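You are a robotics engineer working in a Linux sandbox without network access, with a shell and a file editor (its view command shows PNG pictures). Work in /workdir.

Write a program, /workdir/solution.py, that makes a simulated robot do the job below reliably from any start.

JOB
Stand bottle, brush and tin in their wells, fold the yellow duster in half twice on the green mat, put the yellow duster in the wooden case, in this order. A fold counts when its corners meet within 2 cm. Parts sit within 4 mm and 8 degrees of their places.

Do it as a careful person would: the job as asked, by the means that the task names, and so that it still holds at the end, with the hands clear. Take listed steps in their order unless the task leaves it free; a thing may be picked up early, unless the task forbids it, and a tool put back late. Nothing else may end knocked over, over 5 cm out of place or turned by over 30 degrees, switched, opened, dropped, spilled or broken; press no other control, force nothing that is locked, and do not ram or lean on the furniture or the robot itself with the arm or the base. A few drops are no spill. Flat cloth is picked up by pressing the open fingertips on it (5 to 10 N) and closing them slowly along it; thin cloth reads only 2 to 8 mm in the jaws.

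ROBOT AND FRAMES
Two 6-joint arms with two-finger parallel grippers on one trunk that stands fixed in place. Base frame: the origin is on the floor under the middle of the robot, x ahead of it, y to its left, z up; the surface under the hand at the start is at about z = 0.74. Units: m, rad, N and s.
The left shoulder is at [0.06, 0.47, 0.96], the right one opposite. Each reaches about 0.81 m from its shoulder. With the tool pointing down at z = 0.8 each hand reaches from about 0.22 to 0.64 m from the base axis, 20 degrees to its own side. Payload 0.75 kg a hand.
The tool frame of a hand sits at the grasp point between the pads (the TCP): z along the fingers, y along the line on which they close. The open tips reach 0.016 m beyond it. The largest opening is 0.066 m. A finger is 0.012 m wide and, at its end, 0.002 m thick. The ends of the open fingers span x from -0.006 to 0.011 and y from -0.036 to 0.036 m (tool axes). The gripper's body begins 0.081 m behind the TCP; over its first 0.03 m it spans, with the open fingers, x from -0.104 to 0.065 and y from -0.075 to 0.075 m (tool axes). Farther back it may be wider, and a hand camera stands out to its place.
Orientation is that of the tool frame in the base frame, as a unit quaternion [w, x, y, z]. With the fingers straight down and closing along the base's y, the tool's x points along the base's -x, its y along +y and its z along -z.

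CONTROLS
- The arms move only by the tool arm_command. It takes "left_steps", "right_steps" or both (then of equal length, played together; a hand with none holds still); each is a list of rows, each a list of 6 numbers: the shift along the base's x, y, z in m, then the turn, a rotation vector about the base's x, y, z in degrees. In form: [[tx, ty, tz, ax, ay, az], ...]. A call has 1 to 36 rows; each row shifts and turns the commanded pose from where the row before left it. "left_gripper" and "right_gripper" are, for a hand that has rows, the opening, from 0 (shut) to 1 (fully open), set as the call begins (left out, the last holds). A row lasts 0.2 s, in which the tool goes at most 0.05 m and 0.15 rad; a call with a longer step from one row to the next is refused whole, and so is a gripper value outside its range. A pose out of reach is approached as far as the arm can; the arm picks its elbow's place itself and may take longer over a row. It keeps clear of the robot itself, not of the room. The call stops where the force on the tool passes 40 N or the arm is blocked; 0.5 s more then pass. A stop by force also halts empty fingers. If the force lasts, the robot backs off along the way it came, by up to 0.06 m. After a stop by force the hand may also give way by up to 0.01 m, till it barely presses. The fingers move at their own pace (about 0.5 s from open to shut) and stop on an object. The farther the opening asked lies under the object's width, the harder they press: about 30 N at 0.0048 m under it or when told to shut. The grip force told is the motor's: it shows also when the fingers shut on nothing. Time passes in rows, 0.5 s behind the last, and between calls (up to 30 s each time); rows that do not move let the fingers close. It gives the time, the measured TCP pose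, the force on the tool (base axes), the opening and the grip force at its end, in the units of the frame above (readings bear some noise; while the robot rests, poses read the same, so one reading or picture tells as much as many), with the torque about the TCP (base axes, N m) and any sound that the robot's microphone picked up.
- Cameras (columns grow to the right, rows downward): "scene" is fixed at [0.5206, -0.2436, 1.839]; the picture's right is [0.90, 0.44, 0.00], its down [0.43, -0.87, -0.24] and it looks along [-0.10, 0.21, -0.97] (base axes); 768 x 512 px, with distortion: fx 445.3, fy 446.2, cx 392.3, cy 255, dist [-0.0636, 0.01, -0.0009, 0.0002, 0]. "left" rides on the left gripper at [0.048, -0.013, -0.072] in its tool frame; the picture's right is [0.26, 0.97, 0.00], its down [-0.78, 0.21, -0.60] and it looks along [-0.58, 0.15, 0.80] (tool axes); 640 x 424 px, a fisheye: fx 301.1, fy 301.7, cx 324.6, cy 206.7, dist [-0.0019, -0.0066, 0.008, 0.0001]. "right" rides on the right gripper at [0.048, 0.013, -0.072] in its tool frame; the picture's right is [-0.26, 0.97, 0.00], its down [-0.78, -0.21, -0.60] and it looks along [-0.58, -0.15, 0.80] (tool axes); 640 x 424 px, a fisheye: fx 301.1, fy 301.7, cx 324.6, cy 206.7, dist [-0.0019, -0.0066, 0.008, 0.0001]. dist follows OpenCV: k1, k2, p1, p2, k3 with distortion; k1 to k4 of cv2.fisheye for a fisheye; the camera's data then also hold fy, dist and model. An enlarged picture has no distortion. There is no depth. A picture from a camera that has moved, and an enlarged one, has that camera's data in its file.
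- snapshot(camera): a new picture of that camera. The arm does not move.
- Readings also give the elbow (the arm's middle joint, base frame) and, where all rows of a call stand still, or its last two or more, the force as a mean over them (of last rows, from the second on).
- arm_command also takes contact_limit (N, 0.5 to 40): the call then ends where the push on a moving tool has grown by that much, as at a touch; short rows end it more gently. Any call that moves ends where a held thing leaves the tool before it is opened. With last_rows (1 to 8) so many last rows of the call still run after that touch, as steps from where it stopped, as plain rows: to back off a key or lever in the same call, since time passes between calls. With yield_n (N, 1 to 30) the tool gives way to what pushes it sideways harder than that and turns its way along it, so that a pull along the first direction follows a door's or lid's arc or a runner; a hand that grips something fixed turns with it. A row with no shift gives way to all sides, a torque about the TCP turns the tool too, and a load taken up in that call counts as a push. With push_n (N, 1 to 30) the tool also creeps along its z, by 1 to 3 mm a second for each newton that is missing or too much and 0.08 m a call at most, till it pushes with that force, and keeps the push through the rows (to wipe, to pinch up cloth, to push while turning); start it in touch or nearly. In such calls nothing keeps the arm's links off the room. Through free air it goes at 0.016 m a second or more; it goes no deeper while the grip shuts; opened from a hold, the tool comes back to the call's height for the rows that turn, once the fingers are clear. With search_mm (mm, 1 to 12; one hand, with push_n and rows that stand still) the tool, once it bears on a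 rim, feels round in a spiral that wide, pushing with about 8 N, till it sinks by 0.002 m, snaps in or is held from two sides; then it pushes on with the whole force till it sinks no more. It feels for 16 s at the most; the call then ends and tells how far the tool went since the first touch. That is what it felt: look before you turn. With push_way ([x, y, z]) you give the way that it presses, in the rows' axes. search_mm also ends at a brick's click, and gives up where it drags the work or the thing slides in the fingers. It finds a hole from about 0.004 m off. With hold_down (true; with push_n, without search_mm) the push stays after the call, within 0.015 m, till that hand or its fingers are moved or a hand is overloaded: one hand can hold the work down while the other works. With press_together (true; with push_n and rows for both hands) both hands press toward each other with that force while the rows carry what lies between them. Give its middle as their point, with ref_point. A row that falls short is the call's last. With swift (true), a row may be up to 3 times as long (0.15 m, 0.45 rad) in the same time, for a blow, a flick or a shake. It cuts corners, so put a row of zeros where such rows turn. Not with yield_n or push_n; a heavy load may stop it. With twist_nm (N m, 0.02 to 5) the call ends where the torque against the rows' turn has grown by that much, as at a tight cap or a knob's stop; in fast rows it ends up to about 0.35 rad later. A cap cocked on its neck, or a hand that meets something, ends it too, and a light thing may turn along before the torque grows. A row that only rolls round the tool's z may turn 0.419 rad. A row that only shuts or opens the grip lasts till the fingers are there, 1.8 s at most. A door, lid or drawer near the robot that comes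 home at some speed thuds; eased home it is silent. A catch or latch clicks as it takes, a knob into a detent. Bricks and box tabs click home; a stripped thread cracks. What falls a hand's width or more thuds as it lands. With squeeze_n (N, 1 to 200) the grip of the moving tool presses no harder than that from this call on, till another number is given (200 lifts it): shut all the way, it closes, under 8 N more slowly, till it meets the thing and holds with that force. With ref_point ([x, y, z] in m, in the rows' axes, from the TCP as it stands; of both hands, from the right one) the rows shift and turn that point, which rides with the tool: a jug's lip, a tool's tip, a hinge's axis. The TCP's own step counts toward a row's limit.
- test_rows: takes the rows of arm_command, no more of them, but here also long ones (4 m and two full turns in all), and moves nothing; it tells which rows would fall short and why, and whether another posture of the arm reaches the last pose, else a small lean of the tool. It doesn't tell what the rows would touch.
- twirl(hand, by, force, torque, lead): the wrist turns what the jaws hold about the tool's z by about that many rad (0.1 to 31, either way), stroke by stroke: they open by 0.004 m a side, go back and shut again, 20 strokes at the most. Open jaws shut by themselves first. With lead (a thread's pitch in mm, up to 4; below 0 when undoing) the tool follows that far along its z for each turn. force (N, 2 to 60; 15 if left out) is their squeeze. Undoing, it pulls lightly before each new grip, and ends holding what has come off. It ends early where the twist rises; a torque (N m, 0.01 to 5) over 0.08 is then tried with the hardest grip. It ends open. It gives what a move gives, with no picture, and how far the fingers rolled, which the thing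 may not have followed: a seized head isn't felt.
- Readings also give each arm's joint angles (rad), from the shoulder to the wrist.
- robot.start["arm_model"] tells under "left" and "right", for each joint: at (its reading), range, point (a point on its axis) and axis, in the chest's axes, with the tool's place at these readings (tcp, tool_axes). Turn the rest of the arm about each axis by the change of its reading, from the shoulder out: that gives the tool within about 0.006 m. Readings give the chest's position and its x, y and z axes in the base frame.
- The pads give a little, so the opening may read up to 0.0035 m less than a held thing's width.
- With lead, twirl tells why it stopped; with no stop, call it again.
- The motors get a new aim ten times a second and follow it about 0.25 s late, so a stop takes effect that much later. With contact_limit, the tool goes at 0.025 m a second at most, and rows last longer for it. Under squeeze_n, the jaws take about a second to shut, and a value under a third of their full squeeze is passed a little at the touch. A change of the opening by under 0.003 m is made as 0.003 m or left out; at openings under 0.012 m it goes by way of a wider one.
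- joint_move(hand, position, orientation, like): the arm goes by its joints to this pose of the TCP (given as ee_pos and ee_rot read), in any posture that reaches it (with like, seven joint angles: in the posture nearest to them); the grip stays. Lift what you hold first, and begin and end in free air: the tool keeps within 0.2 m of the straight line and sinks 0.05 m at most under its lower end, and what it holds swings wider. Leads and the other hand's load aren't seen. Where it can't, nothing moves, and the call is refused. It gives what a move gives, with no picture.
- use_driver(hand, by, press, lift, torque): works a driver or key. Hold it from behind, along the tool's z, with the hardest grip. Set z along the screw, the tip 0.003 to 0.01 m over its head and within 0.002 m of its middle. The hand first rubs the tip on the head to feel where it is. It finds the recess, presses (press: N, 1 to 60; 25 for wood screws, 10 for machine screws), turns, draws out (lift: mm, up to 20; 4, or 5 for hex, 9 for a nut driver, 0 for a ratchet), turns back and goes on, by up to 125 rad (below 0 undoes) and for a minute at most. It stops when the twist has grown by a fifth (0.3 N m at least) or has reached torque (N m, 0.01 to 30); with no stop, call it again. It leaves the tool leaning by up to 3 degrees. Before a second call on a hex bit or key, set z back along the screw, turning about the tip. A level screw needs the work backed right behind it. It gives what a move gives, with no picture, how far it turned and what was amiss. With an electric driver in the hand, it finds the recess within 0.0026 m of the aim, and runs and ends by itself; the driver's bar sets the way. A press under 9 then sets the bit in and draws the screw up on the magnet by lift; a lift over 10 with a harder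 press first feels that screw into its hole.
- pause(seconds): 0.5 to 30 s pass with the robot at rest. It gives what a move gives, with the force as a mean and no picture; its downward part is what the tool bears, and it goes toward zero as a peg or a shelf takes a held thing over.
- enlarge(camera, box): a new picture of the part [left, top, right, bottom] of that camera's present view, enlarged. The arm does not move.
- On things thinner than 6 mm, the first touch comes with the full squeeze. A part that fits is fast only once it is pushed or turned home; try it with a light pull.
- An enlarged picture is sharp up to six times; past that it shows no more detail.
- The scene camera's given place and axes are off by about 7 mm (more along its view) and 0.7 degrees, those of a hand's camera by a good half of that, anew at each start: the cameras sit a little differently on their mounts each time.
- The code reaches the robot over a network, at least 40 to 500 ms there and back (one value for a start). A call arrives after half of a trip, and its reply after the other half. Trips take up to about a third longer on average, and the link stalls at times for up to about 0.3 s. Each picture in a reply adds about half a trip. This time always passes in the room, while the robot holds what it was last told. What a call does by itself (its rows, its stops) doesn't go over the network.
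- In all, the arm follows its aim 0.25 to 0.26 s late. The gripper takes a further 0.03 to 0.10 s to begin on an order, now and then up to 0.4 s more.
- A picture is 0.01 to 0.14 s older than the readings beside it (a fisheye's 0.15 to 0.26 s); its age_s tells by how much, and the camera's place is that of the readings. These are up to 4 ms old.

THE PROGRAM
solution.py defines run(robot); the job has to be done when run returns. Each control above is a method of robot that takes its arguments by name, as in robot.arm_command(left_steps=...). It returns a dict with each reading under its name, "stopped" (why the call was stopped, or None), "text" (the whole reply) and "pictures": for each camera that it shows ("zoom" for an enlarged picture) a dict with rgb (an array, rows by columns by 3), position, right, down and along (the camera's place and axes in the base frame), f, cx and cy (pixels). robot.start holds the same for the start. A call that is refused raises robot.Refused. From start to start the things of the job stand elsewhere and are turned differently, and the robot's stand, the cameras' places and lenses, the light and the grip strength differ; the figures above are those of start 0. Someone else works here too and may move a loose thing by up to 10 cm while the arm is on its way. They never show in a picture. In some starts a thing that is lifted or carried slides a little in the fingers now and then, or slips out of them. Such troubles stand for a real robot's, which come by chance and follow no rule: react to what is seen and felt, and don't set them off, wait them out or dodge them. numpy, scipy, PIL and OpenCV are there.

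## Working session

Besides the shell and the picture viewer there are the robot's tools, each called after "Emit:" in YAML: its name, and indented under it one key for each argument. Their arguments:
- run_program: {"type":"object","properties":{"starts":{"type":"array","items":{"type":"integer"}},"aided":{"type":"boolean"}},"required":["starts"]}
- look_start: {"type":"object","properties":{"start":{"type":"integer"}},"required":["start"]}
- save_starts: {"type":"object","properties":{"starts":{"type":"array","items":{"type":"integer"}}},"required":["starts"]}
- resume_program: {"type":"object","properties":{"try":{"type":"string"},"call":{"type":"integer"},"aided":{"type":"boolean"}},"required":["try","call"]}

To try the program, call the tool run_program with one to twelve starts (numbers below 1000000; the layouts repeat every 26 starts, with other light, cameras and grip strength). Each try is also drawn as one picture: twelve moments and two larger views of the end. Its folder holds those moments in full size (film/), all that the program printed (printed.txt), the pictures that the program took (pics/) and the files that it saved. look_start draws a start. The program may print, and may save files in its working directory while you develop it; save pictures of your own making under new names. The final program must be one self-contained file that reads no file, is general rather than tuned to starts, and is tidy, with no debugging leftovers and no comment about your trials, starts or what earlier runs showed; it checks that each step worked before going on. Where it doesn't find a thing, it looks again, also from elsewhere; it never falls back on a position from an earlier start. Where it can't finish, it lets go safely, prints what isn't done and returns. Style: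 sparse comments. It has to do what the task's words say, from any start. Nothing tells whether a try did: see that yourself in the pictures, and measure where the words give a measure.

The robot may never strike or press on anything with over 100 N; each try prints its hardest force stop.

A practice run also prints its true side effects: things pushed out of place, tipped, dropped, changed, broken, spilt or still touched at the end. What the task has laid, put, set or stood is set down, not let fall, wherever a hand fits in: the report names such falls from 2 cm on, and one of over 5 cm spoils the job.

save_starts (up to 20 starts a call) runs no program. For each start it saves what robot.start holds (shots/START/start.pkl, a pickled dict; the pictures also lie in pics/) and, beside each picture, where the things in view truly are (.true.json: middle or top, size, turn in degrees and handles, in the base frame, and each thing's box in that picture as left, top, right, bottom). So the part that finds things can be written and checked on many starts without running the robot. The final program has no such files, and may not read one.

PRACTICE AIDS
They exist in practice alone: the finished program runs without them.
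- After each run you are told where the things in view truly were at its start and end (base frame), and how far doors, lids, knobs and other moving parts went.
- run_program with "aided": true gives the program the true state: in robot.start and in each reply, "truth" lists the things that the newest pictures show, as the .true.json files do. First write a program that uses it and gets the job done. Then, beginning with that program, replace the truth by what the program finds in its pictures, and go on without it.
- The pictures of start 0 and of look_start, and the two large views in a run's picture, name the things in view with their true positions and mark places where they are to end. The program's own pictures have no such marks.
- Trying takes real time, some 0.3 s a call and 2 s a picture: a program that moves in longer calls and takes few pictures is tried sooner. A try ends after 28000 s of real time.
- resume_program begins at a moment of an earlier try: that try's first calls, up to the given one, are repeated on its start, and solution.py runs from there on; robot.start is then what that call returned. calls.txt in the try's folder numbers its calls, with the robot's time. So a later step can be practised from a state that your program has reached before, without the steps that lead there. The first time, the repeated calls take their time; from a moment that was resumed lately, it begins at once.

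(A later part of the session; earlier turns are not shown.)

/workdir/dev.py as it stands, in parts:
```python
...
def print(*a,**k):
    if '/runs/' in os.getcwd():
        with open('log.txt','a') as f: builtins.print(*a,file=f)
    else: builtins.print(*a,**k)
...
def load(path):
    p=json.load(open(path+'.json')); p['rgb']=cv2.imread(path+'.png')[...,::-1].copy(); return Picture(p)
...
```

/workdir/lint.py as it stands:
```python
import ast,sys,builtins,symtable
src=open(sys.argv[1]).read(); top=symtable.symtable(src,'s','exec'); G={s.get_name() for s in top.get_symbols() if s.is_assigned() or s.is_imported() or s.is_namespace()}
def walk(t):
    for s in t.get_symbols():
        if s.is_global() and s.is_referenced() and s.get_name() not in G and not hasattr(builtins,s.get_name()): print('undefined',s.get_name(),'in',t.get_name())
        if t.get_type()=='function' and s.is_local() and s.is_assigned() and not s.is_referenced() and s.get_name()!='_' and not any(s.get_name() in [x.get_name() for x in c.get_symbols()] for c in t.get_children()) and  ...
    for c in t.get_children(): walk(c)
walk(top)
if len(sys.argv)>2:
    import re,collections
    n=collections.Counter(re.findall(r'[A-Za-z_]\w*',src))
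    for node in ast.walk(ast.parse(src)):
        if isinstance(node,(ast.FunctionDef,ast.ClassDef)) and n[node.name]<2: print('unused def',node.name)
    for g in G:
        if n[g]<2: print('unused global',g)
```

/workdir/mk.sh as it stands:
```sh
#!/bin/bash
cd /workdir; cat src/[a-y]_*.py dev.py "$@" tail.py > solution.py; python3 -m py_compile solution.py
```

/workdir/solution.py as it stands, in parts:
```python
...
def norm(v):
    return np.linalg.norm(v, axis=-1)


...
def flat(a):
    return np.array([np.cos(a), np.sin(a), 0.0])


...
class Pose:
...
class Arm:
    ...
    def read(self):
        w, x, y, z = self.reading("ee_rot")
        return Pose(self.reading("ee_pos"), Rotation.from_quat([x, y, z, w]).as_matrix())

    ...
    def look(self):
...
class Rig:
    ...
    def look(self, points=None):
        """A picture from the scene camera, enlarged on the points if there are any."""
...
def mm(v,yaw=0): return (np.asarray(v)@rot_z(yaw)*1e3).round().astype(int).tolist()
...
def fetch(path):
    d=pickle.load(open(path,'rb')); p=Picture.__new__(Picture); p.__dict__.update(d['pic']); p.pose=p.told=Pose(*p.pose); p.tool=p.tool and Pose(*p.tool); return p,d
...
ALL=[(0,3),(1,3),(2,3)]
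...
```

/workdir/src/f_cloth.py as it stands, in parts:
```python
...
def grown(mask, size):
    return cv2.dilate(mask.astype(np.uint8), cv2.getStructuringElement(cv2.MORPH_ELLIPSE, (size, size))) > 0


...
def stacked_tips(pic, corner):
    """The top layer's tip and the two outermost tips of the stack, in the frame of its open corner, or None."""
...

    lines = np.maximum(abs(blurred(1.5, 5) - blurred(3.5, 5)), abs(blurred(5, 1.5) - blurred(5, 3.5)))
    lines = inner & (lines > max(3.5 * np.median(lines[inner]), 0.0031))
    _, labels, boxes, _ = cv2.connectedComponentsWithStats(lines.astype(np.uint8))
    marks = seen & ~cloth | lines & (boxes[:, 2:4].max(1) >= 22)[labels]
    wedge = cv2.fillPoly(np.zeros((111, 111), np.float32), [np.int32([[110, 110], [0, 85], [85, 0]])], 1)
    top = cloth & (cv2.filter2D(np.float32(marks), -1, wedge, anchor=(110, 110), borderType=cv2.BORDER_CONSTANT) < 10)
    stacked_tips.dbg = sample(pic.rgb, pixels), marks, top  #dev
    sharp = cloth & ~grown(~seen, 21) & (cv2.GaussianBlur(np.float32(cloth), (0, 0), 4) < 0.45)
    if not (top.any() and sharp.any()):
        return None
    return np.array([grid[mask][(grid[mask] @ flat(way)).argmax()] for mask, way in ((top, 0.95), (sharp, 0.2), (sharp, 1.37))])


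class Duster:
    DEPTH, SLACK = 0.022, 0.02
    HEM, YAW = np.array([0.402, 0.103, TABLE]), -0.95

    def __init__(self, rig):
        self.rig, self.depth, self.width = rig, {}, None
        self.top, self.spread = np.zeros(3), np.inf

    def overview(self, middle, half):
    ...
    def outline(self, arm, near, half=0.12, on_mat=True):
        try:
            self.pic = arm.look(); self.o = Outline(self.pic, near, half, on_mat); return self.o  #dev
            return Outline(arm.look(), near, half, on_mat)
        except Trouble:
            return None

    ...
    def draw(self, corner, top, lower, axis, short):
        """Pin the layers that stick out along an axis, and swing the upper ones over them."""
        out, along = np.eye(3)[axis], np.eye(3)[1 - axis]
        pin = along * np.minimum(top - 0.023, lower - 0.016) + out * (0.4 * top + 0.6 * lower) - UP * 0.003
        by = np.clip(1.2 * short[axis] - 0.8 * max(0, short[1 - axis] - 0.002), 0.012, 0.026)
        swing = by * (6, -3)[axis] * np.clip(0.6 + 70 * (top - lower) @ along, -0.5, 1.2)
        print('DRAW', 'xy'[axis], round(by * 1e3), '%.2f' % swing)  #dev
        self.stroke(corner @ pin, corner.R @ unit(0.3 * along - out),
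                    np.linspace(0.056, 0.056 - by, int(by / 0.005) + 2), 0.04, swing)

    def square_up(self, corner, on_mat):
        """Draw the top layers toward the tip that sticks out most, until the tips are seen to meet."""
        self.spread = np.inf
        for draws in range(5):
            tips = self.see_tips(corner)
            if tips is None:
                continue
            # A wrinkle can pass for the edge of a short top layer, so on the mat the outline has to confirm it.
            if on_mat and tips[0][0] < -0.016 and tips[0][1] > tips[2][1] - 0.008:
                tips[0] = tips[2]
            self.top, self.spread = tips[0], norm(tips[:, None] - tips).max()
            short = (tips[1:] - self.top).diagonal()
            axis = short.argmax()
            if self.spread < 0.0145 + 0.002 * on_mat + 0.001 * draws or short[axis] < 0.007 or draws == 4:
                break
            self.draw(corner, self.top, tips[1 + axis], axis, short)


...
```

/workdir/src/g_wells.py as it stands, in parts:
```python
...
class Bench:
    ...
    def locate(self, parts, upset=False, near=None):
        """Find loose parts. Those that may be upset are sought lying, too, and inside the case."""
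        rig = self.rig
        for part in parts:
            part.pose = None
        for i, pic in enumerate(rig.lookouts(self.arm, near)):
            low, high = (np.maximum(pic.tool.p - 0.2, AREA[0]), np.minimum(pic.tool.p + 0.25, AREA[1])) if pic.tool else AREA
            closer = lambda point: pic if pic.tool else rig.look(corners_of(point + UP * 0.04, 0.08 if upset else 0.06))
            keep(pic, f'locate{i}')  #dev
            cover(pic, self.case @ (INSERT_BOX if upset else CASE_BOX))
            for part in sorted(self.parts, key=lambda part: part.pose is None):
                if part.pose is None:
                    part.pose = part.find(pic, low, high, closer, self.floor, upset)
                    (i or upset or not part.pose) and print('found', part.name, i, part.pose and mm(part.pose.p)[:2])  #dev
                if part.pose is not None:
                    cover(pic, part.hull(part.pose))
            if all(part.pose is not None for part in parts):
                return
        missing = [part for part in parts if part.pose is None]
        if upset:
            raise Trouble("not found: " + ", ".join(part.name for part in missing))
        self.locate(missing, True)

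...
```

```bash
cd /workdir; grep -n "def grown" -A3 src/*.py; cp solution.py sol_old.py; python3 - <<'E'
p='src/f_cloth.py'; s=open(p).read()
old=s[s.index("    sharp = cloth & ~grown(~seen, 21)"):s.index("class Duster:")]
new='''    share = cv2.GaussianBlur(np.float32(cloth), (0, 0), 4)
    sharp = cloth & ~grown(~seen, 15) & (share < 0.45)
    if not (top.any() and sharp.any()):
        return None
    farthest = lambda mask, way: grid[mask][(grid[mask] @ flat(way)).argmax()]
    tips = np.array([farthest(top, 0.95), farthest(sharp, 0.2), farthest(sharp, 1.37)])
    aside = sharp & (share < 0.39) & (norm(grid - tips[1]) < 0.024) & (grid[..., 0] > max(tips[0, 0] + 0.005, tips[1, 0] - 0.004))
    if aside.any():
        tips[1] = farthest(aside, -0.6)
    return tips


'''
s=s.replace(old,new); open(p,'w').write(s)
E
./mk.sh; cat > ev.py <<'E'
import sys,glob
o={}; exec(open('sol_old.py').read().split('_run=run')[0],o)
exec(open('solution.py').read().split('_run=run')[0])
P=builtins.print; E=[]
for f in sorted(glob.glob('runs/14[4-9]_*/al*.pkl')+glob.glob('runs/150_*/al*.pkl')):
    pic,d=fetch(f)
    if 'corner' not in d: continue
    c=Pose(*d['corner']); a=o['stacked_tips'](pic,c); b=stacked_tips(pic,c)
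    sp=lambda t: norm(t[:,None,:2]-t[:,:2]).max()*1e3
    tr=sp(np.array(d['true'])) if np.ndim(d['true']) else 0
    if a is None or b is None: continue
    if tr: E.append((tr,sp(a),sp(b)))
    if abs(a-b).max()>.003: P(f[5:-4],'true %.0f old %.0f new %.0f'%(tr,sp(a),sp(b)),mm(a[0])[:2],mm(a[1])[:2],mm(b[1])[:2])
E=np.array(E); P(len(E),np.abs(E[:,1]-E[:,0]).mean(),np.abs(E[:,2]-E[:,0]).mean())
E
time python3 ev.py
```

```text
src/f_cloth.py:16:def grown(mask, size):
src/f_cloth.py-17-    return cv2.dilate(mask.astype(np.uint8), cv2.getStructuringElement(cv2.MORPH_ELLIPSE, (size, size))) > 0
src/f_cloth.py-18-
src/f_cloth.py-19-
144_start215/al2 true 33 old 27 new 27 [-16, -22] [5, -5] [5, -12]
144_start218/al2 true 10 old 11 new 7 [-16, -4] [-8, -12] [-10, -8]
146_start211/al1 true 61 old 50 new 50 [-44, -10] [2, 8] [5, -10]
146_start211/al2 true 30 old 33 new 33 [-23, -16] [3, 5] [5, -12]
146_start211/al7 true 33 old 39 new 39 [-28, -9] [7, 8] [8, -5]
146_start211/al8 true 32 old 31 new 31 [-14, -12] [8, 10] [10, -4]
146_start217/al4 true 49 old 59 new 61 [-16, -24] [42, -36] [40, -48]
146_start224/al2 true 7 old 9 new 9 [-14, -12] [-8, -10] [-9, -4]
146_start225/al1 true 20 old 20 new 20 [-4, -22] [4, -7] [2, -12]
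146_start227/al3 true 60 old 67 new 75 [-22, 2] [39, -28] [40, -40]
146_start227/al5 true 65 old 70 new 72 [-24, 13] [38, -20] [38, -24]
148_start22/al5 true 18 old 21 new 21 [-8, -10] [0, 6] [-2, 9]
148_start5/al5 true 24 old 30 new 32 [-13, 0] [17, -6] [18, -9]
148_start5/al6 true 29 old 22 new 18 [-2, 4] [16, -7] [15, -2]
149_start260/al5 true 31 old 99 new 104 [-30, -34] [41, -46] [42, -52]
149_start263/al3 true 27 old 31 new 29 [-32, -12] [-2, -8] [-5, -4]
236 5.246545938135412 5.341290149580741
real	0m17.336s
user	0m15.237s
sys	0m2.458s
```

```bash
cd /workdir; cp old/149/f_cloth.py src/f_cloth.py; python3 - <<'E'
p='src/f_cloth.py'; s=open(p).read()
old="            if self.spread < 0.0145 + 0.002 * on_mat + 0.001 * draws or short[axis] < 0.007 or draws == 4:\n"
new='''            drawn_back = not (on_mat or draws) and (tips[1] - self.top) @ flat(-0.5) > 0.0105
            met = self.spread < 0.0145 + 0.002 * on_mat + 0.001 * draws and not drawn_back
            if met or short[axis] < 0.007 or draws == 4:
'''
assert old in s
s=s.replace(old,new)
open(p,'w').write(s)
E
sed -n '/def see_tips/,/def draw/p' src/f_cloth.py | cut -c1-150
cat > fin.sh <<'E'
#!/bin/bash
cd /workdir; cat src/[a-y]_*.py | sed '/#dev$/d' > solution.py
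python3 - <<'P'
s=open('solution.py').read()
s=s.replace("        pic = arm.look()\n        tips = stacked_tips(pic, corner)\n        return tips\n","        return stacked_tips(arm.look(), corner)\n")
open('solution.py','w').write(s)
P
python3 -m py_compile solution.py; python3 lint.py solution.py x
grep -nE "\b(keep\(|gaps\(|mm\(|check\(|ALL\b|self\.pic\b|self\.n\b|self\.info|self\.share|open\(|pickle|print\()" solution.py; wc solution.py
E
chmod +x fin.sh; ./fin.sh; python3 -m pyflakes solution.py 2>&1 | head; grep -n "#" solution.py | grep -v "# -----"; head -20 solution.py
```

```text
    def see_tips(self, corner):
        rig, arm = self.rig, self.rig.left
        rig.travel({arm: arm.reach(corner @ [-0.03, -0.03, 0.06], tool_axes(corner.yaw - 3 * EIGHTH, -0.25))},
                   grips={arm: FULL_OPEN}, rest=1)
        pic = arm.look()
        tips = stacked_tips(pic, corner)
        rig.where = corner.p; gaps(rig, 'AL', corner.yaw, ALL); self.n = getattr(self, 'n', 0) + 1; keep(pic, f'al{self.n}', true=getattr(rig, 'true',
        print('tips', *([] if tips is None else [mm(t)[:2] for t in tips]))  #dev
        return tips

    def draw(self, corner, top, lower, axis, short):
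unused i in send
unused n in play
unused done in play
unused start in move
unused gap in move
unused x in case_solids
unused y in case_solids
unused feature in guesses
unused sector in guesses
unused spot in find
unused leeway in take_hem
unused profile in stow
unused i in locate
unused z in carry
unused R in choose
unused facing_way in slide
unused shift in slide
unused def __matmul__
unused def __add__
unused def __sub__
502:        self.pose, self.info, self.share, self.count, self.error = pose, info, share, count, error
2195:        print(f"Stopped: {trouble}. Not done: {'; '.join(todo)}.")
  2195  13591 107243 solution.py
python3.13: No module named pyflakes
1676:            # A wrinkle can pass for the edge of a short top layer, so on the mat the outline has to confirm it.
from collections import namedtuple

import cv2
import numpy as np
from scipy import ndimage
from scipy.optimize import least_squares
from scipy.spatial.transform import Rotation

TABLE = 0.74
UP = np.array([0.0, 0.0, 1.0])
SHOULDER = {"left": np.array([0.06, 0.47, 0.96]), "right": np.array([0.06, -0.47, 0.96])}
UPPER_ARM, ELBOW_KINK = np.hypot(0.3, 0.06), np.arctan2(0.06, 0.3)
FOREARM, HAND = 0.3, 0.1997


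class Trouble(Exception):
    """A step that could not be done."""


# ---------------------------------------------------------------- geometry
```

```bash
cd /workdir; sed -i "s/for i, pic in enumerate(rig.lookouts(self.arm, near)):/for pic in rig.lookouts(self.arm, near):/; s/keep(pic, f'locate{i}')  #dev/pass  #dev/; s/(i or upset or not part.pose) and print('found', part.name, i, /(upset or not part.pose) and print('found', part.name, /" src/g_wells.py; ./fin.sh | tail -4; sed -n '/    def send/,/    def move/p' solution.py | head -70; cp solution.py final_151.py
```

```text
unused def __sub__
502:        self.pose, self.info, self.share, self.count, self.error = pose, info, share, count, error
2195:        print(f"Stopped: {trouble}. Not done: {'; '.join(todo)}.")
  2195  13590 107229 solution.py
    def send(self, rows, grips=None, **options):
        """Run rows of [shift, turn]; returns why they were stopped, or None."""
        options.update({arm.side + "_gripper": float(np.clip(w / FULL_OPEN, 0, 1)) for arm, w in (grips or {}).items()})
        steps = {arm.side + "_steps": [[round(float(v), 7) for v in np.r_[g[:3], np.degrees(g[3:])]] for g in gaps]
                 for arm, gaps in rows.items()}
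        for i in range(0, len(next(iter(rows.values()))), 36):
            self.state = self.robot.arm_command(**{name: r[i:i + 36] for name, r in steps.items()}, **options)
            if self.state["stopped"]:
                for arm in rows:
                    arm.resync()
                return self.state["stopped"]
        return None

    def play(self, paths, rest=0, holding=False, **options):
        """Run joint paths side by side. Unless something is held, go on where a thing leaves the fingers."""
        n = max(len(path) for path in paths.values()) + rest
        paths = {arm: path + path[-1:] * (n - len(path)) for arm, path in paths.items()}
        for _ in range(3):
            rows = {arm: [] for arm in paths}
            for poses in zip(*[arm.commands(path) for arm, path in paths.items()]):
                gaps = [arm.command.gap(pose) for arm, pose in zip(paths, poses)]
                parts = int(max(max(norm(g[:3]) / 0.049, norm(g[3:]) / 0.147) for g in gaps)) + 1
                for arm, pose, gap in zip(paths, poses, gaps):
                    rows[arm] += [gap / parts] * parts
                    arm.command = pose
            stop = self.send(rows, **options)
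            if not stop or holding or "left the tool" not in stop:
                break
            done = sum(norm(np.array(path) - arm.q) for arm, path in paths.items()).argmin()
            paths = {arm: path[done:] for arm, path in paths.items()}
        return stop

    def move(self, routes, step=0.03, free=True, **options):
```

```bash
cd /workdir; python3 - <<'E'
p='src/f_cloth.py'; s=open(p).read()
old="        swing = by * (6, -3)[axis] * np.clip(0.6 + 70 * (top - lower) @ along, -0.5, 1.2)\n"
new='''        beyond = (top - lower) @ along
        swing = by * (6, -3)[axis] * np.clip(0.6 + 70 * beyond, -0.5, 1.2)
        if axis == 0:
            swing = max(swing, (min(0.9 * beyond, 1.4 * by, 0.021) - 0.29 * by) / (0.056 - by / 2))
'''
assert old in s
open(p,'w').write(s.replace(old,new))
E
./fin.sh | tail -3; sed -n '/def draw/,/def square_up/p' solution.py; cp solution.py final_151.py
```

```text
502:        self.pose, self.info, self.share, self.count, self.error = pose, info, share, count, error
2198:        print(f"Stopped: {trouble}. Not done: {'; '.join(todo)}.")
  2198  13617 107375 solution.py
    def draw(self, corner, top, lower, axis, short):
        """Pin the layers that stick out along an axis, and swing the upper ones over them."""
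        out, along = np.eye(3)[axis], np.eye(3)[1 - axis]
        pin = along * np.minimum(top - 0.023, lower - 0.016) + out * (0.4 * top + 0.6 * lower) - UP * 0.003
        by = np.clip(1.2 * short[axis] - 0.8 * max(0, short[1 - axis] - 0.002), 0.012, 0.026)
        beyond = (top - lower) @ along
        swing = by * (6, -3)[axis] * np.clip(0.6 + 70 * beyond, -0.5, 1.2)
        if axis == 0:
            swing = max(swing, (min(0.9 * beyond, 1.4 * by, 0.021) - 0.29 * by) / (0.056 - by / 2))
        self.stroke(corner @ pin, corner.R @ unit(0.3 * along - out),
                    np.linspace(0.056, 0.056 - by, int(by / 0.005) + 2), 0.04, swing)

    def square_up(self, corner, on_mat):
```

Emit:
run_program:
  starts: [312,313,314,315,316,317,318,319,320,321,322,323]

```text
start 312: the program ran to its end; ended at 745 s after 393 calls; force stops 2, the hardest at 40 N; side effects: none; picture: runs/151_start312/film.png
truly, at the start (base frame, m): fluid bottle middle [0.514, 0.292, 0.782], turned -84.0 degrees; record brush middle [0.303, 0.301, 0.759], turned 68.0 degrees; putty tin middle [0.591, 0.306, 0.757], turned -131.0 degrees; yellow duster middle [0.525, -0.204, 0.74], its own corners [[0.407, -0.043, 0.741], [0.382, -0.331, 0.741], [0.634, -0.359, 0.741], [0.659, -0.071, 0.743]], 100% lying open; green mat top [0.435, -0.03, 0.74], turned 90.0 degrees; wooden case top [0.496, 0.11, 0.745], turned -90.0 degrees
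truly, at the end (base frame, m): fluid bottle middle [0.622, 0.187, 0.787], turned -112.0 degrees; record brush middle [0.623, 0.116, 0.764], turned 92.0 degrees; putty tin middle [0.626, 0.041, 0.762], turned -66.0 degrees; yellow duster middle [0.492, 0.096, 0.751], its own corners [[0.537, 0.03, 0.751], [0.54, 0.013, 0.746], [0.557, 0.026, 0.746], [0.541, 0.036, 0.746]], 28% lying open; green mat top [0.435, -0.03, 0.74], turned 90.0 degrees; wooden case top [0.495, 0.111, 0.745], turned -89.0 degrees; switch spacer middle [0.475, -0.668, 0.807], turned -90.0 degrees; switch spacer middle [0.475, -0.732, 0.807], turned -90.0 degrees; green wafer middle [0.475, -0.7, 0.795], turned -90.0 degrees; switch spacer middle [0.475, -0.668, 0.783], turned -90.0 degrees; selector base middle [0.475, -0.7, 0.8], turned -90.0 degrees; scrap tray middle [0.49, -0.5, 0.752], turned -90.0 degrees; new wafer middle [0.45, -0.895, 0.765], turned -90.0 degrees

start 313: the program ran to its end; ended at 473 s after 266 calls; force stops 0; side effects: none; picture: runs/151_start313/film.png
truly, at the start (base frame, m): fluid bottle middle [0.634, 0.312, 0.782], turned -109.0 degrees; record brush middle [0.308, 0.303, 0.759], turned 137.0 degrees; putty tin middle [0.46, 0.299, 0.757], turned -156.0 degrees; yellow duster middle [0.522, -0.233, 0.74], its own corners [[0.376, -0.098, 0.741], [0.406, -0.385, 0.741], [0.658, -0.365, 0.741], [0.629, -0.078, 0.743]], 100% lying open; green mat top [0.435, -0.03, 0.74], turned 90.0 degrees; wooden case top [0.496, 0.11, 0.745], turned -90.0 degrees; wooden case middle [0.525, 0.11, 0.755], turned -90.0 degrees
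truly, at the end (base frame, m): fluid bottle middle [0.629, 0.188, 0.787], turned -136.0 degrees; record brush middle [0.631, 0.117, 0.764], turned 92.0 degrees; putty tin middle [0.634, 0.044, 0.762], turned -168.0 degrees; yellow duster middle [0.501, 0.115, 0.75], its own corners [[0.541, 0.036, 0.751], [0.536, 0.037, 0.757], [0.545, 0.036, 0.755], [0.543, 0.034, 0.746]], 26% lying open; green mat top [0.435, -0.03, 0.74], turned 90.0 degrees; wooden case top [0.504, 0.112, 0.745], turned -88.0 degrees; switch spacer middle [0.475, -0.668, 0.807], turned -90.0 degrees; switch spacer middle [0.475, -0.732, 0.807], turned -90.0 degrees; green wafer middle [0.475, -0.7, 0.795], turned -90.0 degrees; selector base middle [0.475, -0.7, 0.8], turned -90.0 degrees; scrap tray middle [0.49, -0.5, 0.752], turned -90.0 degrees; new wafer middle [0.45, -0.895, 0.765], turned -90.0 degrees

start 314: the program ran to its end; ended at 439 s after 272 calls; force stops 2, the hardest at 40 N; side effects: none; picture: runs/151_start314/film.png
truly, at the start (base frame, m): fluid bottle middle [0.62, 0.411, 0.782], turned -1.0 degrees; record brush middle [0.516, 0.405, 0.759], turned -2.0 degrees; putty tin middle [0.314, 0.382, 0.757], turned -145.0 degrees; yellow duster middle [0.555, -0.097, 0.74], its own corners [[0.384, 0.004, 0.741], [0.474, -0.271, 0.741], [0.717, -0.196, 0.741], [0.627, 0.078, 0.743]], 100% lying open; green mat top [0.435, 0.07, 0.74], turned 90.0 degrees; wooden case top [0.496, 0.21, 0.745], turned -90.0 degrees; wooden case middle [0.525, 0.21, 0.755], turned -90.0 degrees
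truly, at the end (base frame, m): fluid bottle middle [0.62, 0.291, 0.787], turned 46.0 degrees; record brush middle [0.622, 0.219, 0.764], turned -88.0 degrees; putty tin middle [0.624, 0.145, 0.762], turned -173.0 degrees; yellow duster middle [0.495, 0.232, 0.749], its own corners [[0.524, 0.152, 0.747], [0.537, 0.154, 0.751], [0.541, 0.151, 0.753], [0.532, 0.146, 0.746]], 28% lying open; green mat top [0.435, 0.07, 0.74], turned 90.0 degrees; wooden case top [0.493, 0.214, 0.745], turned -88.0 degrees; switch spacer middle [0.475, -0.632, 0.807], turned -90.0 degrees; green wafer middle [0.475, -0.6, 0.795], turned -90.0 degrees; selector base middle [0.475, -0.6, 0.8], turned -90.0 degrees; new wafer middle [0.45, -0.795, 0.765], turned -90.0 degrees; scale plate middle [0.545, -0.795, 0.764], turned -90.0 degrees; parking board middle [0.55, -0.795, 0.751], turned -90.0 degrees; scrap tray middle [0.49, -0.4, 0.752], turned -90.0 degrees

start 315: the program ran to its end; ended at 535 s after 326 calls; force stops 2, the hardest at 40 N; side effects: none; picture: runs/151_start315/film.png
truly, at the start (base frame, m): fluid bottle middle [0.598, 0.371, 0.782], turned 158.0 degrees; record brush middle [0.685, 0.352, 0.759], turned 141.0 degrees; putty tin middle [0.308, 0.308, 0.757], turned 151.0 degrees; yellow duster middle [0.498, -0.174, 0.74], its own corners [[0.372, -0.02, 0.741], [0.362, -0.309, 0.741], [0.616, -0.323, 0.741], [0.625, -0.034, 0.743]], 100% lying open; green mat top [0.435, 0.02, 0.74], turned 90.0 degrees; wooden case top [0.496, 0.16, 0.745], turned -90.0 degrees; wooden case middle [0.525, 0.16, 0.755], turned -90.0 degrees
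truly, at the end (base frame, m): fluid bottle middle [0.626, 0.239, 0.787], turned -141.0 degrees; record brush middle [0.628, 0.167, 0.764], turned 92.0 degrees; putty tin middle [0.628, 0.094, 0.762], turned 138.0 degrees; yellow duster middle [0.497, 0.18, 0.75], its own corners [[0.553, 0.106, 0.748], [0.544, 0.108, 0.754], [0.545, 0.111, 0.755], [0.551, 0.104, 0.746]], 26% lying open; green mat top [0.435, 0.02, 0.74], turned 90.0 degrees; wooden case top [0.5, 0.161, 0.745], turned -88.0 degrees; switch spacer middle [0.475, -0.682, 0.807], turned -90.0 degrees; switch spacer middle [0.475, -0.618, 0.807], turned -90.0 degrees; green wafer middle [0.475, -0.65, 0.795], turned -90.0 degrees; switch spacer middle [0.475, -0.618, 0.783], turned -90.0 degrees; selector base middle [0.475, -0.65, 0.8], turned -90.0 degrees; new wafer middle [0.45, -0.845, 0.765], turned -90.0 degrees; scrap tray middle [0.49, -0.45, 0.752], turned -90.0 degrees; scale plate middle [0.545, -0.845, 0.764], turned -90.0 degrees; parking board middle [0.55, -0.845, 0.751], turned -90.0 degrees

start 316: the program ran to its end; ended at 512 s after 283 calls; force stops 0; side effects: none; picture: runs/151_start316/film.png
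truly, at the start (base frame, m): fluid bottle middle [0.692, 0.302, 0.782], turned 83.0 degrees; record brush middle [0.474, 0.324, 0.759], turned 152.0 degrees; putty tin middle [0.348, 0.301, 0.757], turned 133.0 degrees; yellow duster middle [0.549, -0.193, 0.74], its own corners [[0.381, -0.087, 0.741], [0.463, -0.364, 0.741], [0.708, -0.297, 0.741], [0.626, -0.02, 0.743]], 100% lying open; green mat top [0.435, -0.03, 0.74], turned 90.0 degrees; wooden case top [0.496, 0.11, 0.745], turned -90.0 degrees; wooden case middle [0.525, 0.11, 0.755], turned -90.0 degrees
truly, at the end (base frame, m): fluid bottle middle [0.621, 0.19, 0.787], turned -35.0 degrees; record brush middle [0.622, 0.118, 0.764], turned 91.0 degrees; putty tin middle [0.623, 0.044, 0.762], turned 119.0 degrees; yellow duster middle [0.503, 0.121, 0.749], its own corners [[0.519, 0.032, 0.75], [0.534, 0.03, 0.754], [0.531, 0.034, 0.754], [0.524, 0.04, 0.746]], 27% lying open; green mat top [0.435, -0.03, 0.74], turned 90.0 degrees; wooden case top [0.495, 0.114, 0.745], turned -89.0 degrees; switch spacer middle [0.475, -0.668, 0.807], turned -90.0 degrees; switch spacer middle [0.475, -0.732, 0.807], turned -90.0 degrees; green wafer middle [0.475, -0.7, 0.795], turned -90.0 degrees; switch spacer middle [0.475, -0.668, 0.783], turned -90.0 degrees; selector base middle [0.475, -0.7, 0.8], turned -90.0 degrees; scrap tray middle [0.49, -0.5, 0.752], turned -90.0 degrees; new wafer middle [0.45, -0.895, 0.765], turned -90.0 degrees; scale plate middle [0.545, -0.895, 0.764], turned -90.0 degrees

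start 317: the program ran to its end; ended at 501 s after 264 calls; force stops 1, the hardest at 40 N; side effects: none; picture: runs/151_start317/film.png
truly, at the start (base frame, m): fluid bottle middle [0.699, 0.239, 0.782], turned 128.0 degrees; record brush middle [0.219, 0.201, 0.759], turned -72.0 degrees; putty tin middle [0.565, 0.284, 0.757], turned -22.0 degrees; yellow duster middle [0.568, -0.205, 0.74], its own corners [[0.402, -0.095, 0.741], [0.479, -0.374, 0.741], [0.725, -0.312, 0.741], [0.648, -0.033, 0.743]], 100% lying open; green mat top [0.435, -0.03, 0.74], turned 90.0 degrees; wooden case top [0.496, 0.11, 0.745], turned -90.0 degrees
truly, at the end (base frame, m): fluid bottle middle [0.628, 0.186, 0.787], turned 9.0 degrees; record brush middle [0.627, 0.116, 0.764], turned -89.0 degrees; putty tin middle [0.631, 0.041, 0.762], turned -51.0 degrees; yellow duster middle [0.505, 0.129, 0.751], its own corners [[0.544, 0.062, 0.746], [0.547, 0.04, 0.754], [0.544, 0.046, 0.753], [0.526, 0.049, 0.746]], 26% lying open; green mat top [0.435, -0.03, 0.74], turned 90.0 degrees; wooden case top [0.501, 0.112, 0.745], turned -89.0 degrees; switch spacer middle [0.475, -0.668, 0.807], turned -90.0 degrees; switch spacer middle [0.475, -0.732, 0.807], turned -90.0 degrees; green wafer middle [0.475, -0.7, 0.795], turned -90.0 degrees; switch spacer middle [0.475, -0.668, 0.783], turned -90.0 degrees; selector base middle [0.475, -0.7, 0.8], turned -90.0 degrees; scrap tray middle [0.49, -0.5, 0.752], turned -90.0 degrees; new wafer middle [0.45, -0.895, 0.765], turned -90.0 degrees

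start 318: the program ran to its end; ended at 607 s after 355 calls; force stops 1, the hardest at 40 N; side effects: none; picture: runs/151_start318/film.png
truly, at the start (base frame, m): fluid bottle middle [0.393, 0.061, 0.782], turned 27.0 degrees; record brush middle [0.541, 0.217, 0.759], turned 1.0 degrees; putty tin middle [0.288, 0.166, 0.757], turned -77.0 degrees; yellow duster middle [0.557, -0.335, 0.74], its own corners [[0.487, -0.148, 0.741], [0.386, -0.419, 0.741], [0.621, -0.513, 0.741], [0.722, -0.243, 0.743]], 100% lying open; green mat top [0.485, -0.13, 0.74], turned 90.0 degrees; wooden case top [0.546, 0.01, 0.745], turned -90.0 degrees; wooden case middle [0.575, 0.01, 0.755], turned -90.0 degrees
truly, at the end (base frame, m): fluid bottle middle [0.675, 0.096, 0.787], turned 119.0 degrees; record brush middle [0.679, 0.025, 0.764], turned -87.0 degrees; putty tin middle [0.682, -0.051, 0.762], turned 31.0 degrees; yellow duster middle [0.546, 0.02, 0.749], its own corners [[0.593, -0.054, 0.753], [0.591, -0.055, 0.753], [0.594, -0.055, 0.759], [0.596, -0.058, 0.746]], 27% lying open; green mat top [0.485, -0.13, 0.74], turned 90.0 degrees; wooden case top [0.551, 0.016, 0.745], turned -87.0 degrees; switch spacer middle [0.525, -0.768, 0.807], turned -90.0 degrees; switch spacer middle [0.525, -0.768, 0.783], turned -90.0 degrees; green wafer middle [0.525, -0.8, 0.795], turned -90.0 degrees; switch spacer middle [0.525, -0.832, 0.807], turned -90.0 degrees; scrap tray middle [0.54, -0.6, 0.752], turned -90.0 degrees; selector base middle [0.525, -0.8, 0.8], turned -90.0 degrees

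start 319: the program ran to its end; ended at 697 s after 355 calls; force stops 1, the hardest at 40 N; side effects: none; picture: runs/151_start319/film.png
truly, at the start (base frame, m): fluid bottle middle [0.598, 0.258, 0.782], turned -57.0 degrees; record brush middle [0.427, 0.308, 0.759], turned -35.0 degrees; putty tin middle [0.569, 0.32, 0.757], turned -83.0 degrees; yellow duster middle [0.516, -0.206, 0.74], its own corners [[0.422, -0.03, 0.741], [0.356, -0.311, 0.741], [0.602, -0.374, 0.741], [0.668, -0.093, 0.743]], 100% lying open; green mat top [0.435, -0.03, 0.74], turned 90.0 degrees; wooden case top [0.496, 0.11, 0.745], turned -90.0 degrees; wooden case middle [0.525, 0.11, 0.755], turned -90.0 degrees
truly, at the end (base frame, m): fluid bottle middle [0.625, 0.187, 0.787], turned -86.0 degrees; record brush middle [0.628, 0.117, 0.764], turned -88.0 degrees; putty tin middle [0.629, 0.044, 0.762], turned -112.0 degrees; yellow duster middle [0.494, 0.106, 0.751], its own corners [[0.542, 0.016, 0.747], [0.538, 0.031, 0.75], [0.535, 0.032, 0.751], [0.551, 0.039, 0.746]], 27% lying open; green mat top [0.435, -0.03, 0.74], turned 90.0 degrees; wooden case top [0.501, 0.11, 0.745], turned -88.0 degrees; switch spacer middle [0.475, -0.668, 0.807], turned -90.0 degrees; switch spacer middle [0.475, -0.732, 0.807], turned -90.0 degrees; green wafer middle [0.475, -0.7, 0.795], turned -90.0 degrees; switch spacer middle [0.475, -0.668, 0.783], turned -90.0 degrees; selector base middle [0.475, -0.7, 0.8], turned -90.0 degrees; scrap tray middle [0.49, -0.5, 0.752], turned -90.0 degrees; new wafer middle [0.45, -0.895, 0.765], turned -90.0 degrees
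Stopped: the duster's layers would not slide together. Not done: make the folded duster's corners meet within 2 cm.

start 320: the program ran to its end; ended at 652 s after 361 calls; force stops 5, the hardest at 48 N; side effects: none; picture: runs/151_start320/film.png
truly, at the start (base frame, m): fluid bottle middle [0.702, 0.256, 0.782], turned 22.0 degrees; record brush middle [0.578, 0.409, 0.759], turned -168.0 degrees; putty tin middle [0.467, 0.426, 0.757], turned 88.0 degrees; yellow duster middle [0.501, -0.119, 0.74], its own corners [[0.337, -0.006, 0.741], [0.408, -0.287, 0.741], [0.655, -0.23, 0.741], [0.584, 0.051, 0.743]], 100% lying open; green mat top [0.435, 0.07, 0.74], turned 90.0 degrees; wooden case top [0.496, 0.21, 0.745], turned -90.0 degrees; wooden case middle [0.525, 0.21, 0.755], turned -90.0 degrees
truly, at the end (base frame, m): fluid bottle middle [0.621, 0.284, 0.787], turned -7.0 degrees; record brush middle [0.623, 0.212, 0.764], turned 91.0 degrees; putty tin middle [0.625, 0.137, 0.762], turned 133.0 degrees; yellow duster middle [0.485, 0.193, 0.75], its own corners [[0.525, 0.116, 0.758], [0.53, 0.109, 0.77], [0.533, 0.119, 0.763], [0.531, 0.137, 0.746]], 29% lying open; green mat top [0.435, 0.07, 0.74], turned 90.0 degrees; wooden case top [0.495, 0.207, 0.745], turned -89.0 degrees; switch spacer middle [0.475, -0.632, 0.807], turned -90.0 degrees; green wafer middle [0.475, -0.6, 0.795], turned -90.0 degrees; switch spacer middle [0.475, -0.568, 0.807], turned -90.0 degrees; switch spacer middle [0.475, -0.632, 0.783], turned -90.0 degrees; switch spacer middle [0.475, -0.568, 0.783], turned -90.0 degrees; selector base middle [0.475, -0.6, 0.8], turned -90.0 degrees; new wafer middle [0.45, -0.795, 0.765],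 turned -90.0 degrees; scale plate middle [0.545, -0.795, 0.764], turned -90.0 degrees; parking board middle [0.55, -0.795, 0.751], turned -90.0 degrees; scrap tray middle [0.49, -0.4, 0.752], turned -90.0 degrees
Stopped: the duster's layers would not slide together. Not done: make the folded duster's corners meet within 2 cm.

start 321: the program ran to its end; ended at 585 s after 341 calls; force stops 0; side effects: none; picture: runs/151_start321/film.png
truly, at the start (base frame, m): fluid bottle middle [0.639, 0.258, 0.782], turned -30.0 degrees; record brush middle [0.511, 0.292, 0.759], turned 8.0 degrees; putty tin middle [0.322, 0.157, 0.757], turned -118.0 degrees; yellow duster middle [0.52, -0.242, 0.74], its own corners [[0.366, -0.116, 0.741], [0.414, -0.401, 0.741], [0.665, -0.365, 0.741], [0.617, -0.08, 0.743]], 100% lying open; green mat top [0.435, -0.03, 0.74], turned 90.0 degrees; wooden case top [0.496, 0.11, 0.745], turned -90.0 degrees; wooden case middle [0.525, 0.11, 0.755], turned -90.0 degrees
truly, at the end (base frame, m): fluid bottle middle [0.628, 0.192, 0.787], turned -59.0 degrees; record brush middle [0.628, 0.122, 0.764], turned -89.0 degrees; putty tin middle [0.632, 0.047, 0.762], turned -113.0 degrees; yellow duster middle [0.485, 0.127, 0.749], its own corners [[0.527, 0.052, 0.751], [0.537, 0.057, 0.759], [0.531, 0.054, 0.755], [0.537, 0.048, 0.746]], 27% lying open; green mat top [0.435, -0.03, 0.74], turned 90.0 degrees; wooden case top [0.503, 0.116, 0.745], turned -89.0 degrees; switch spacer middle [0.475, -0.668, 0.807], turned -90.0 degrees; switch spacer middle [0.475, -0.732, 0.807], turned -90.0 degrees; green wafer middle [0.475, -0.7, 0.795], turned -90.0 degrees; selector base middle [0.475, -0.7,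 0.8], turned -90.0 degrees; scrap tray middle [0.49, -0.5, 0.752], turned -90.0 degrees; new wafer middle [0.45, -0.895, 0.765], turned -90.0 degrees

start 322: the program ran to its end; ended at 464 s after 266 calls; force stops 2, the hardest at 40 N; side effects: none; picture: runs/151_start322/film.png
truly, at the start (base frame, m): fluid bottle middle [0.644, 0.43, 0.782], turned 54.0 degrees; record brush middle [0.479, 0.422, 0.759], turned 15.0 degrees; putty tin middle [0.575, 0.385, 0.757], turned -39.0 degrees; yellow duster middle [0.55, -0.104, 0.74], its own corners [[0.44, 0.063, 0.741], [0.401, -0.224, 0.741], [0.651, -0.264, 0.741], [0.691, 0.022, 0.743]], 100% lying open; green mat top [0.435, 0.07, 0.74], turned 90.0 degrees; wooden case top [0.496, 0.21, 0.745], turned -90.0 degrees; wooden case middle [0.525, 0.21, 0.755], turned -90.0 degrees
truly, at the end (base frame, m): fluid bottle middle [0.624, 0.289, 0.787], turned -4.0 degrees; record brush middle [0.626, 0.217, 0.764], turned -89.0 degrees; putty tin middle [0.626, 0.143, 0.762], turned 22.0 degrees; yellow duster middle [0.49, 0.23, 0.75], its own corners [[0.546, 0.154, 0.748], [0.535, 0.159, 0.752], [0.536, 0.161, 0.752], [0.542, 0.151, 0.746]], 26% lying open; green mat top [0.435, 0.07, 0.74], turned 90.0 degrees; wooden case top [0.497, 0.213, 0.745], turned -89.0 degrees; switch spacer middle [0.475, -0.632, 0.807], turned -90.0 degrees; green wafer middle [0.475, -0.6, 0.795], turned -90.0 degrees; switch spacer middle [0.475, -0.568, 0.807], turned -90.0 degrees; switch spacer middle [0.475, -0.632, 0.783], turned -90.0 degrees; switch spacer middle [0.475, -0.568, 0.783], turned -90.0 degrees; new wafer middle [0.45, -0.795, 0.765], turned -90.0 degrees; selector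 base middle [0.475, -0.6, 0.8], turned -90.0 degrees; scale plate middle [0.545, -0.795, 0.764], turned -90.0 degrees; parking board middle [0.55, -0.795, 0.751], turned -90.0 degrees

start 323: the program ran to its end; ended at 468 s after 286 calls; force stops 1, the hardest at 40 N; side effects: none; picture: runs/151_start323/film.png
truly, at the start (base frame, m): fluid bottle middle [0.493, 0.266, 0.782], turned -45.0 degrees; record brush middle [0.579, 0.252, 0.759], turned -162.0 degrees; putty tin middle [0.402, 0.237, 0.757], turned 63.0 degrees; yellow duster middle [0.473, -0.259, 0.74], its own corners [[0.382, -0.081, 0.741], [0.311, -0.361, 0.741], [0.555, -0.429, 0.741], [0.627, -0.149, 0.743]], 100% lying open; green mat top [0.435, -0.08, 0.74], turned 90.0 degrees; wooden case top [0.496, 0.06, 0.745], turned -90.0 degrees; wooden case middle [0.525, 0.06, 0.755], turned -90.0 degrees
truly, at the end (base frame, m): fluid bottle middle [0.628, 0.143, 0.787], turned -57.0 degrees; record brush middle [0.628, 0.072, 0.764], turned 92.0 degrees; putty tin middle [0.629, -0.001, 0.762], turned 65.0 degrees; yellow duster middle [0.507, 0.07, 0.749], its own corners [[0.559, -0.007, 0.749], [0.565, -0.004, 0.756], [0.558, -0.002, 0.753], [0.552, -0.004, 0.746]], 26% lying open; green mat top [0.435, -0.08, 0.74], turned 90.0 degrees; wooden case top [0.502, 0.066, 0.745], turned -88.0 degrees; switch spacer middle [0.475, -0.718, 0.807], turned -90.0 degrees; green wafer middle [0.475, -0.75, 0.795], turned -90.0 degrees; switch spacer middle [0.475, -0.718, 0.783], turned -90.0 degrees; switch spacer middle [0.475, -0.782, 0.807], turned -90.0 degrees; selector base middle [0.475, -0.75, 0.8], turned -90.0 degrees; scrap tray middle [0.49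, -0.55, 0.752], turned -90.0 degrees; new wafer middle [0.45, -0.945, 0.765], turned -90.0 degrees
```

```bash
cd /workdir; cat > ec2.py <<'E'
import numpy as np
C={312:[[0.537,0.03,0.751],[0.54,0.013,0.746],[0.557,0.026,0.746],[0.541,0.036,0.746]],
313:[[0.541,0.036,0.751],[0.536,0.037,0.757],[0.545,0.036,0.755],[0.543,0.034,0.746]],
314:[[0.524,0.152,0.747],[0.537,0.154,0.751],[0.541,0.151,0.753],[0.532,0.146,0.746]],
315:[[0.553,0.106,0.748],[0.544,0.108,0.754],[0.545,0.111,0.755],[0.551,0.104,0.746]],
316:[[0.519,0.032,0.75],[0.534,0.03,0.754],[0.531,0.034,0.754],[0.524,0.04,0.746]],
317:[[0.544,0.062,0.746],[0.547,0.04,0.754],[0.544,0.046,0.753],[0.526,0.049,0.746]],
318:[[0.593,-0.054,0.753],[0.591,-0.055,0.753],[0.594,-0.055,0.759],[0.596,-0.058,0.746]],
319:[[0.542,0.016,0.747],[0.538,0.031,0.75],[0.535,0.032,0.751],[0.551,0.039,0.746]],
320:[[0.525,0.116,0.758],[0.53,0.109,0.77],[0.533,0.119,0.763],[0.531,0.137,0.746]],
321:[[0.527,0.052,0.751],[0.537,0.057,0.759],[0.531,0.054,0.755],[0.537,0.048,0.746]],
322:[[0.546,0.154,0.748],[0.535,0.159,0.752],[0.536,0.161,0.752],[0.542,0.151,0.746]],
323:[[0.559,-0.007,0.749],[0.565,-0.004,0.756],[0.558,-0.002,0.753],[0.552,-0.004,0.746]]}
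for s,k in C.items():
    k=np.array(k)*1e3; d=k[:,None]-k; n=np.linalg.norm; c=(k[:3]-k[3])[:,[1,0,2]]*[-1,1,1]
    print(s,'%.0f/%.0f'%(n(d[...,:2],axis=2).max(),n(d,axis=2).max()),c.round().astype(int).tolist(), 'AD %.0f BC %.0f AB %.0f CD %.0f'%(n(d[0,3]),n(d[1,2]),n(d[0,1]),n(d[2,3])))
E
python3 ec2.py; ls runs/151_start312 runs/151_start312/pics | tr '\n' ' ' | cut -c1-1800; tail -5 runs/151_start312/calls.txt | cut -c1-250; cat runs/151_start312/pics/$(ls runs/151_start312/pics | grep left.json | tail -1)
```

```text
312 23/23 [[6, -4, 5], [23, -1, 0], [10, 16, 0]] AD 9 BC 21 AB 18 CD 19
313 9/13 [[-2, -2, 5], [-3, -7, 11], [-2, 2, 9]] AD 6 BC 9 AB 8 CD 9
314 17/18 [[-6, -8, 1], [-8, 5, 5], [-5, 9, 7]] AD 10 BC 5 AB 14 CD 12
315 9/13 [[-2, 2, 2], [-4, -7, 8], [-7, -6, 9]] AD 3 BC 3 AB 11 CD 13
316 15/16 [[8, -5, 4], [10, 10, 8], [6, 7, 8]] AD 10 BC 5 AB 16 CD 12
317 23/24 [[-13, 18, 0], [9, 21, 8], [3, 18, 7]] AD 22 BC 7 AB 24 CD 20
318 6/13 [[-4, -3, 7], [-3, -5, 7], [-3, -2, 13]] AD 9 BC 7 AB 2 CD 13
319 25/25 [[23, -9, 1], [8, -13, 4], [7, -16, 5]] AD 25 BC 3 AB 16 CD 18
320 28/37 [[21, -6, 12], [28, -1, 24], [18, 2, 17]] AD 25 BC 13 AB 15 CD 25
321 11/16 [[-4, -10, 5], [-9, 0, 13], [-6, -6, 9]] AD 12 BC 8 AB 14 CD 12
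322 12/13 [[-3, 4, 2], [-8, -7, 6], [-10, -6, 6]] AD 5 BC 2 AB 13 CD 13
323 13/16 [[3, 7, 3], [0, 13, 10], [-2, 6, 7]] AD 8 BC 8 AB 10 CD 9
runs/151_start312: calls.txt film film.png pics printed.txt solution.py  runs/151_start312/pics: 000_left.json 000_left.png 000_right.json 000_right.png 000_scene.json 000_scene.png 002_scene.json 002_scene.png 003_zoom.json 003_zoom.png 006_right.json 006_right.png 008_right.json 008_right.png 011_right.json 011_right.png 013_right.json 013_right.png 016_right.json 016_right.png 021_left.json 021_left.png 024_left.json 024_left.png 026_left.json 026_left.png 029_left.json 029_left.png 031_left.json 031_left.png 035_zoom.json 035_zoom.png 037_scene.json 037_scene.png 038_zoom.json 038_zoom.png 039_zoom.json 039_zoom.png 040_zoom.json 040_zoom.png 044_left.json 044_left.png 059_zoom.json 059_zoom.png 063_left.json 063_left.png 065_left.json 065_left.png 068_left.json 068_left.png 075_left.json 075_left.png 078_left.json 078_left.png 086_left.json 086_left.png 091_left.json 091_left.png 096_left.json 096_left.png 098_left.json 098_left.png 100_left.json 100_left.png 106_left.json 106_left.png 109_left.json 109_left.png 111_left.json 111_left.png 113_left.json 113_left.png 121_left.json 121_left.png 124_left.json 124_left.png 126_left.json 126_left.png 130_left.json 130_left.png 138_left.json 138_left.png 141_left.json 141_left.png 143_left.json 143_left.png 147_left.json 147_left.png 149_left.json 149_left.png 157_left.json 157_left.png 160_left.json 160_left.png 162_left.json 162_left.png 169_left.json 169_left.png 177_zoom.json 177_zoom.png 180_left.json 180_left.png 182_left.json 182_left.png 184_left.json 184_left.png 190_left.json 190_left.png 192_left.json 192_left.png 200_left.json 200_left.png 204_left.json 204_left.png 209_left.json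 209_left.png 211_left.json 211_left.png 213_left.json 213_left.png 219_left.json 219_left.png 221_left.json 221_left.png 231_left.js
389 736.5 s arm_command
390 742.2 s arm_command
391 742.5 s enlarge
392 743.9 s arm_command
393 744.2 s enlarge
{"position": [0.4115, 0.1217, 0.9033], "right": [0.9688, 0.2464, 0.0269], "down": [0.1965, -0.8299, 0.522], "along": [0.1509, -0.5005, -0.8525], "f": 301.1, "cx": 324.6, "cy": 206.7, "fy": 301.7, "dist": [-0.0019, -0.0066, 0.008, 0.0001], "model": "fisheye", "age_s": 0.171}
```

```bash
cd /workdir; cat > lv.py <<'E'
import sys,glob,json,cv2,numpy as np
rows=[]
for s in sys.argv[2:]:
    row=[]
    for f in sorted(glob.glob(f'runs/{sys.argv[1]}_start{s}/pics/*_left.json')):
        n=int(f.split('/')[-1][:3]); p=json.load(open(f)); z=p['position'][2]; a=p['along']
        if n>170 and 0.85<z<0.895 and a[2]<-0.9:
            im=cv2.imread(f[:-4]+'png')[60:300,200:460].copy(); cv2.putText(im,f'{s} {n} {p["position"][1]:.2f}',(2,12),0,.45,(255,255,255)); row.append(im)
    print(s,len(row))
    row=row[-12:]
    while len(row)%6: row.append(row[0]*0)
    rows+=[np.hstack(row[i:i+6]) for i in range(0,len(row),6)]
cv2.imwrite('m.png',np.vstack(rows))
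E
python3 lv.py 151 312 317 319 320
```

```text
312 1
317 1
319 0
320 0
```

View /workdir/m.png

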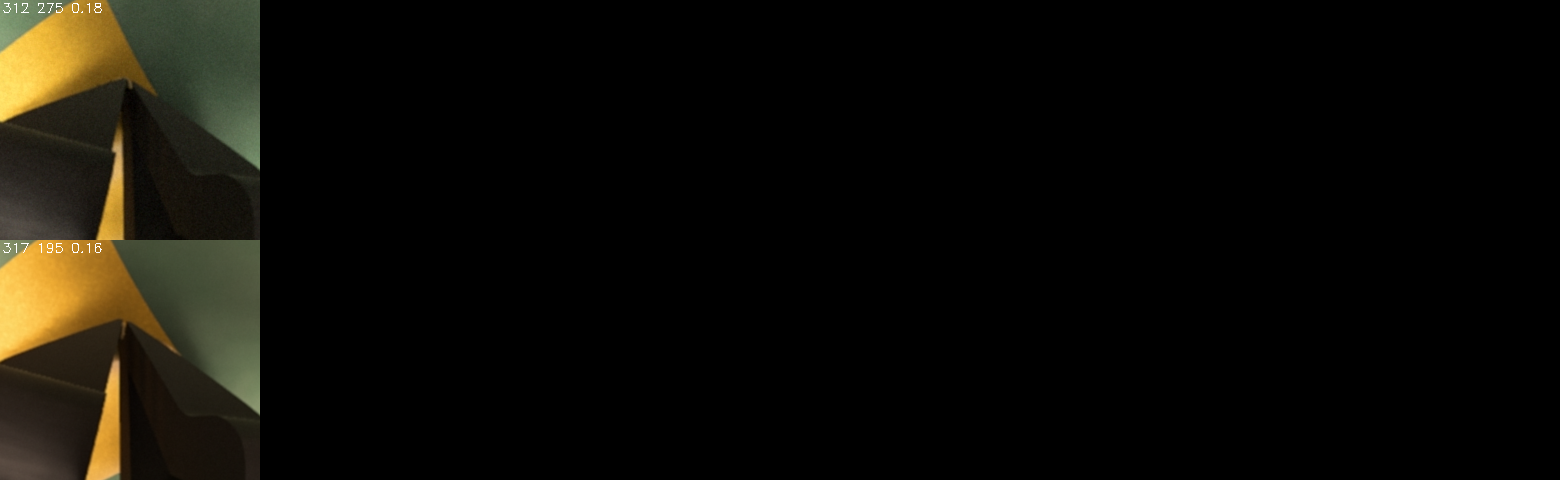

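```bash
cd /workdir; cat > lv.py <<'E'
import sys,glob,json,cv2,numpy as np
rows=[]
for s in sys.argv[2:]:
    row=[]
    fs=sorted(glob.glob(f'runs/{sys.argv[1]}_start{s}/pics/*_left.json'))[-16:]
    for f in fs:
        n=int(f.split('/')[-1][:3]); p=json.load(open(f)); z=p['position'][2]; a=p['along']
        if 0.84<z<0.875 and -0.75<a[2]<-0.5:
            im=cv2.imread(f[:-4]+'png')[90:310,200:460].copy(); cv2.putText(im,f'{s} {n} {p["position"][1]:.2f}',(2,12),0,.45,(255,255,255)); row.append(im)
        if s=='319': print(n,np.round(p['position'],3),np.round(a,2))
    print(s,len(row))
    row=row[-12:]
    while len(row)%6: row.append(row[0]*0)
    rows+=[np.hstack(row[i:i+6]) for i in range(0,len(row),6)]
cv2.imwrite('m.png',np.vstack(rows))
E
python3 lv.py 151 312 317 319 320
```

```text
312 2
317 2
205 [0.515 0.143 0.881] [ 0.08 -0.5  -0.86]
217 [0.54  0.172 0.901] [-0.05 -0.65 -0.76]
222 [0.253 0.022 0.867] [ 0.74 -0.04 -0.67]
231 [0.241 0.026 0.828] [ 0.9  -0.09 -0.42]
260 [0.51  0.149 0.901] [ 0.1  -0.41 -0.91]
273 [0.511 0.149 0.895] [ 0.09 -0.4  -0.91]
286 [0.511 0.15  0.896] [ 0.1  -0.41 -0.91]
299 [0.511 0.147 0.901] [ 0.1  -0.41 -0.91]
303 [0.45  0.004 0.877] [-0.15  0.57 -0.8 ]
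324 [0.411 0.481 0.908] [-0.36  0.15 -0.92]
339 [0.409 0.48  0.907] [-0.36  0.16 -0.92]
352 [0.407 0.479 0.907] [-0.37  0.16 -0.91]
365 [0.408 0.48  0.908] [-0.37  0.16 -0.92]
377 [0.408 0.478 0.909] [-0.37  0.16 -0.91]
380 [0.388 0.512 1.025] [ 0.38  0.15 -0.91]
383 [0.308 0.612 0.9  ] [ 0.56  0.14 -0.82]
319 1
320 1
```

```bash
cd /workdir; sed -i 's/0.84<z<0.875 and -0.75<a\[2\]<-0.5/0.885<z<0.92 and -0.935<a[2]<-0.885/; s/\[90:310,200:460\]/[110:330,200:460]/; /s==.319/d' lv.py; python3 lv.py 151 312 317 319 320
```

```text
312 5
317 6
319 9
320 6
```

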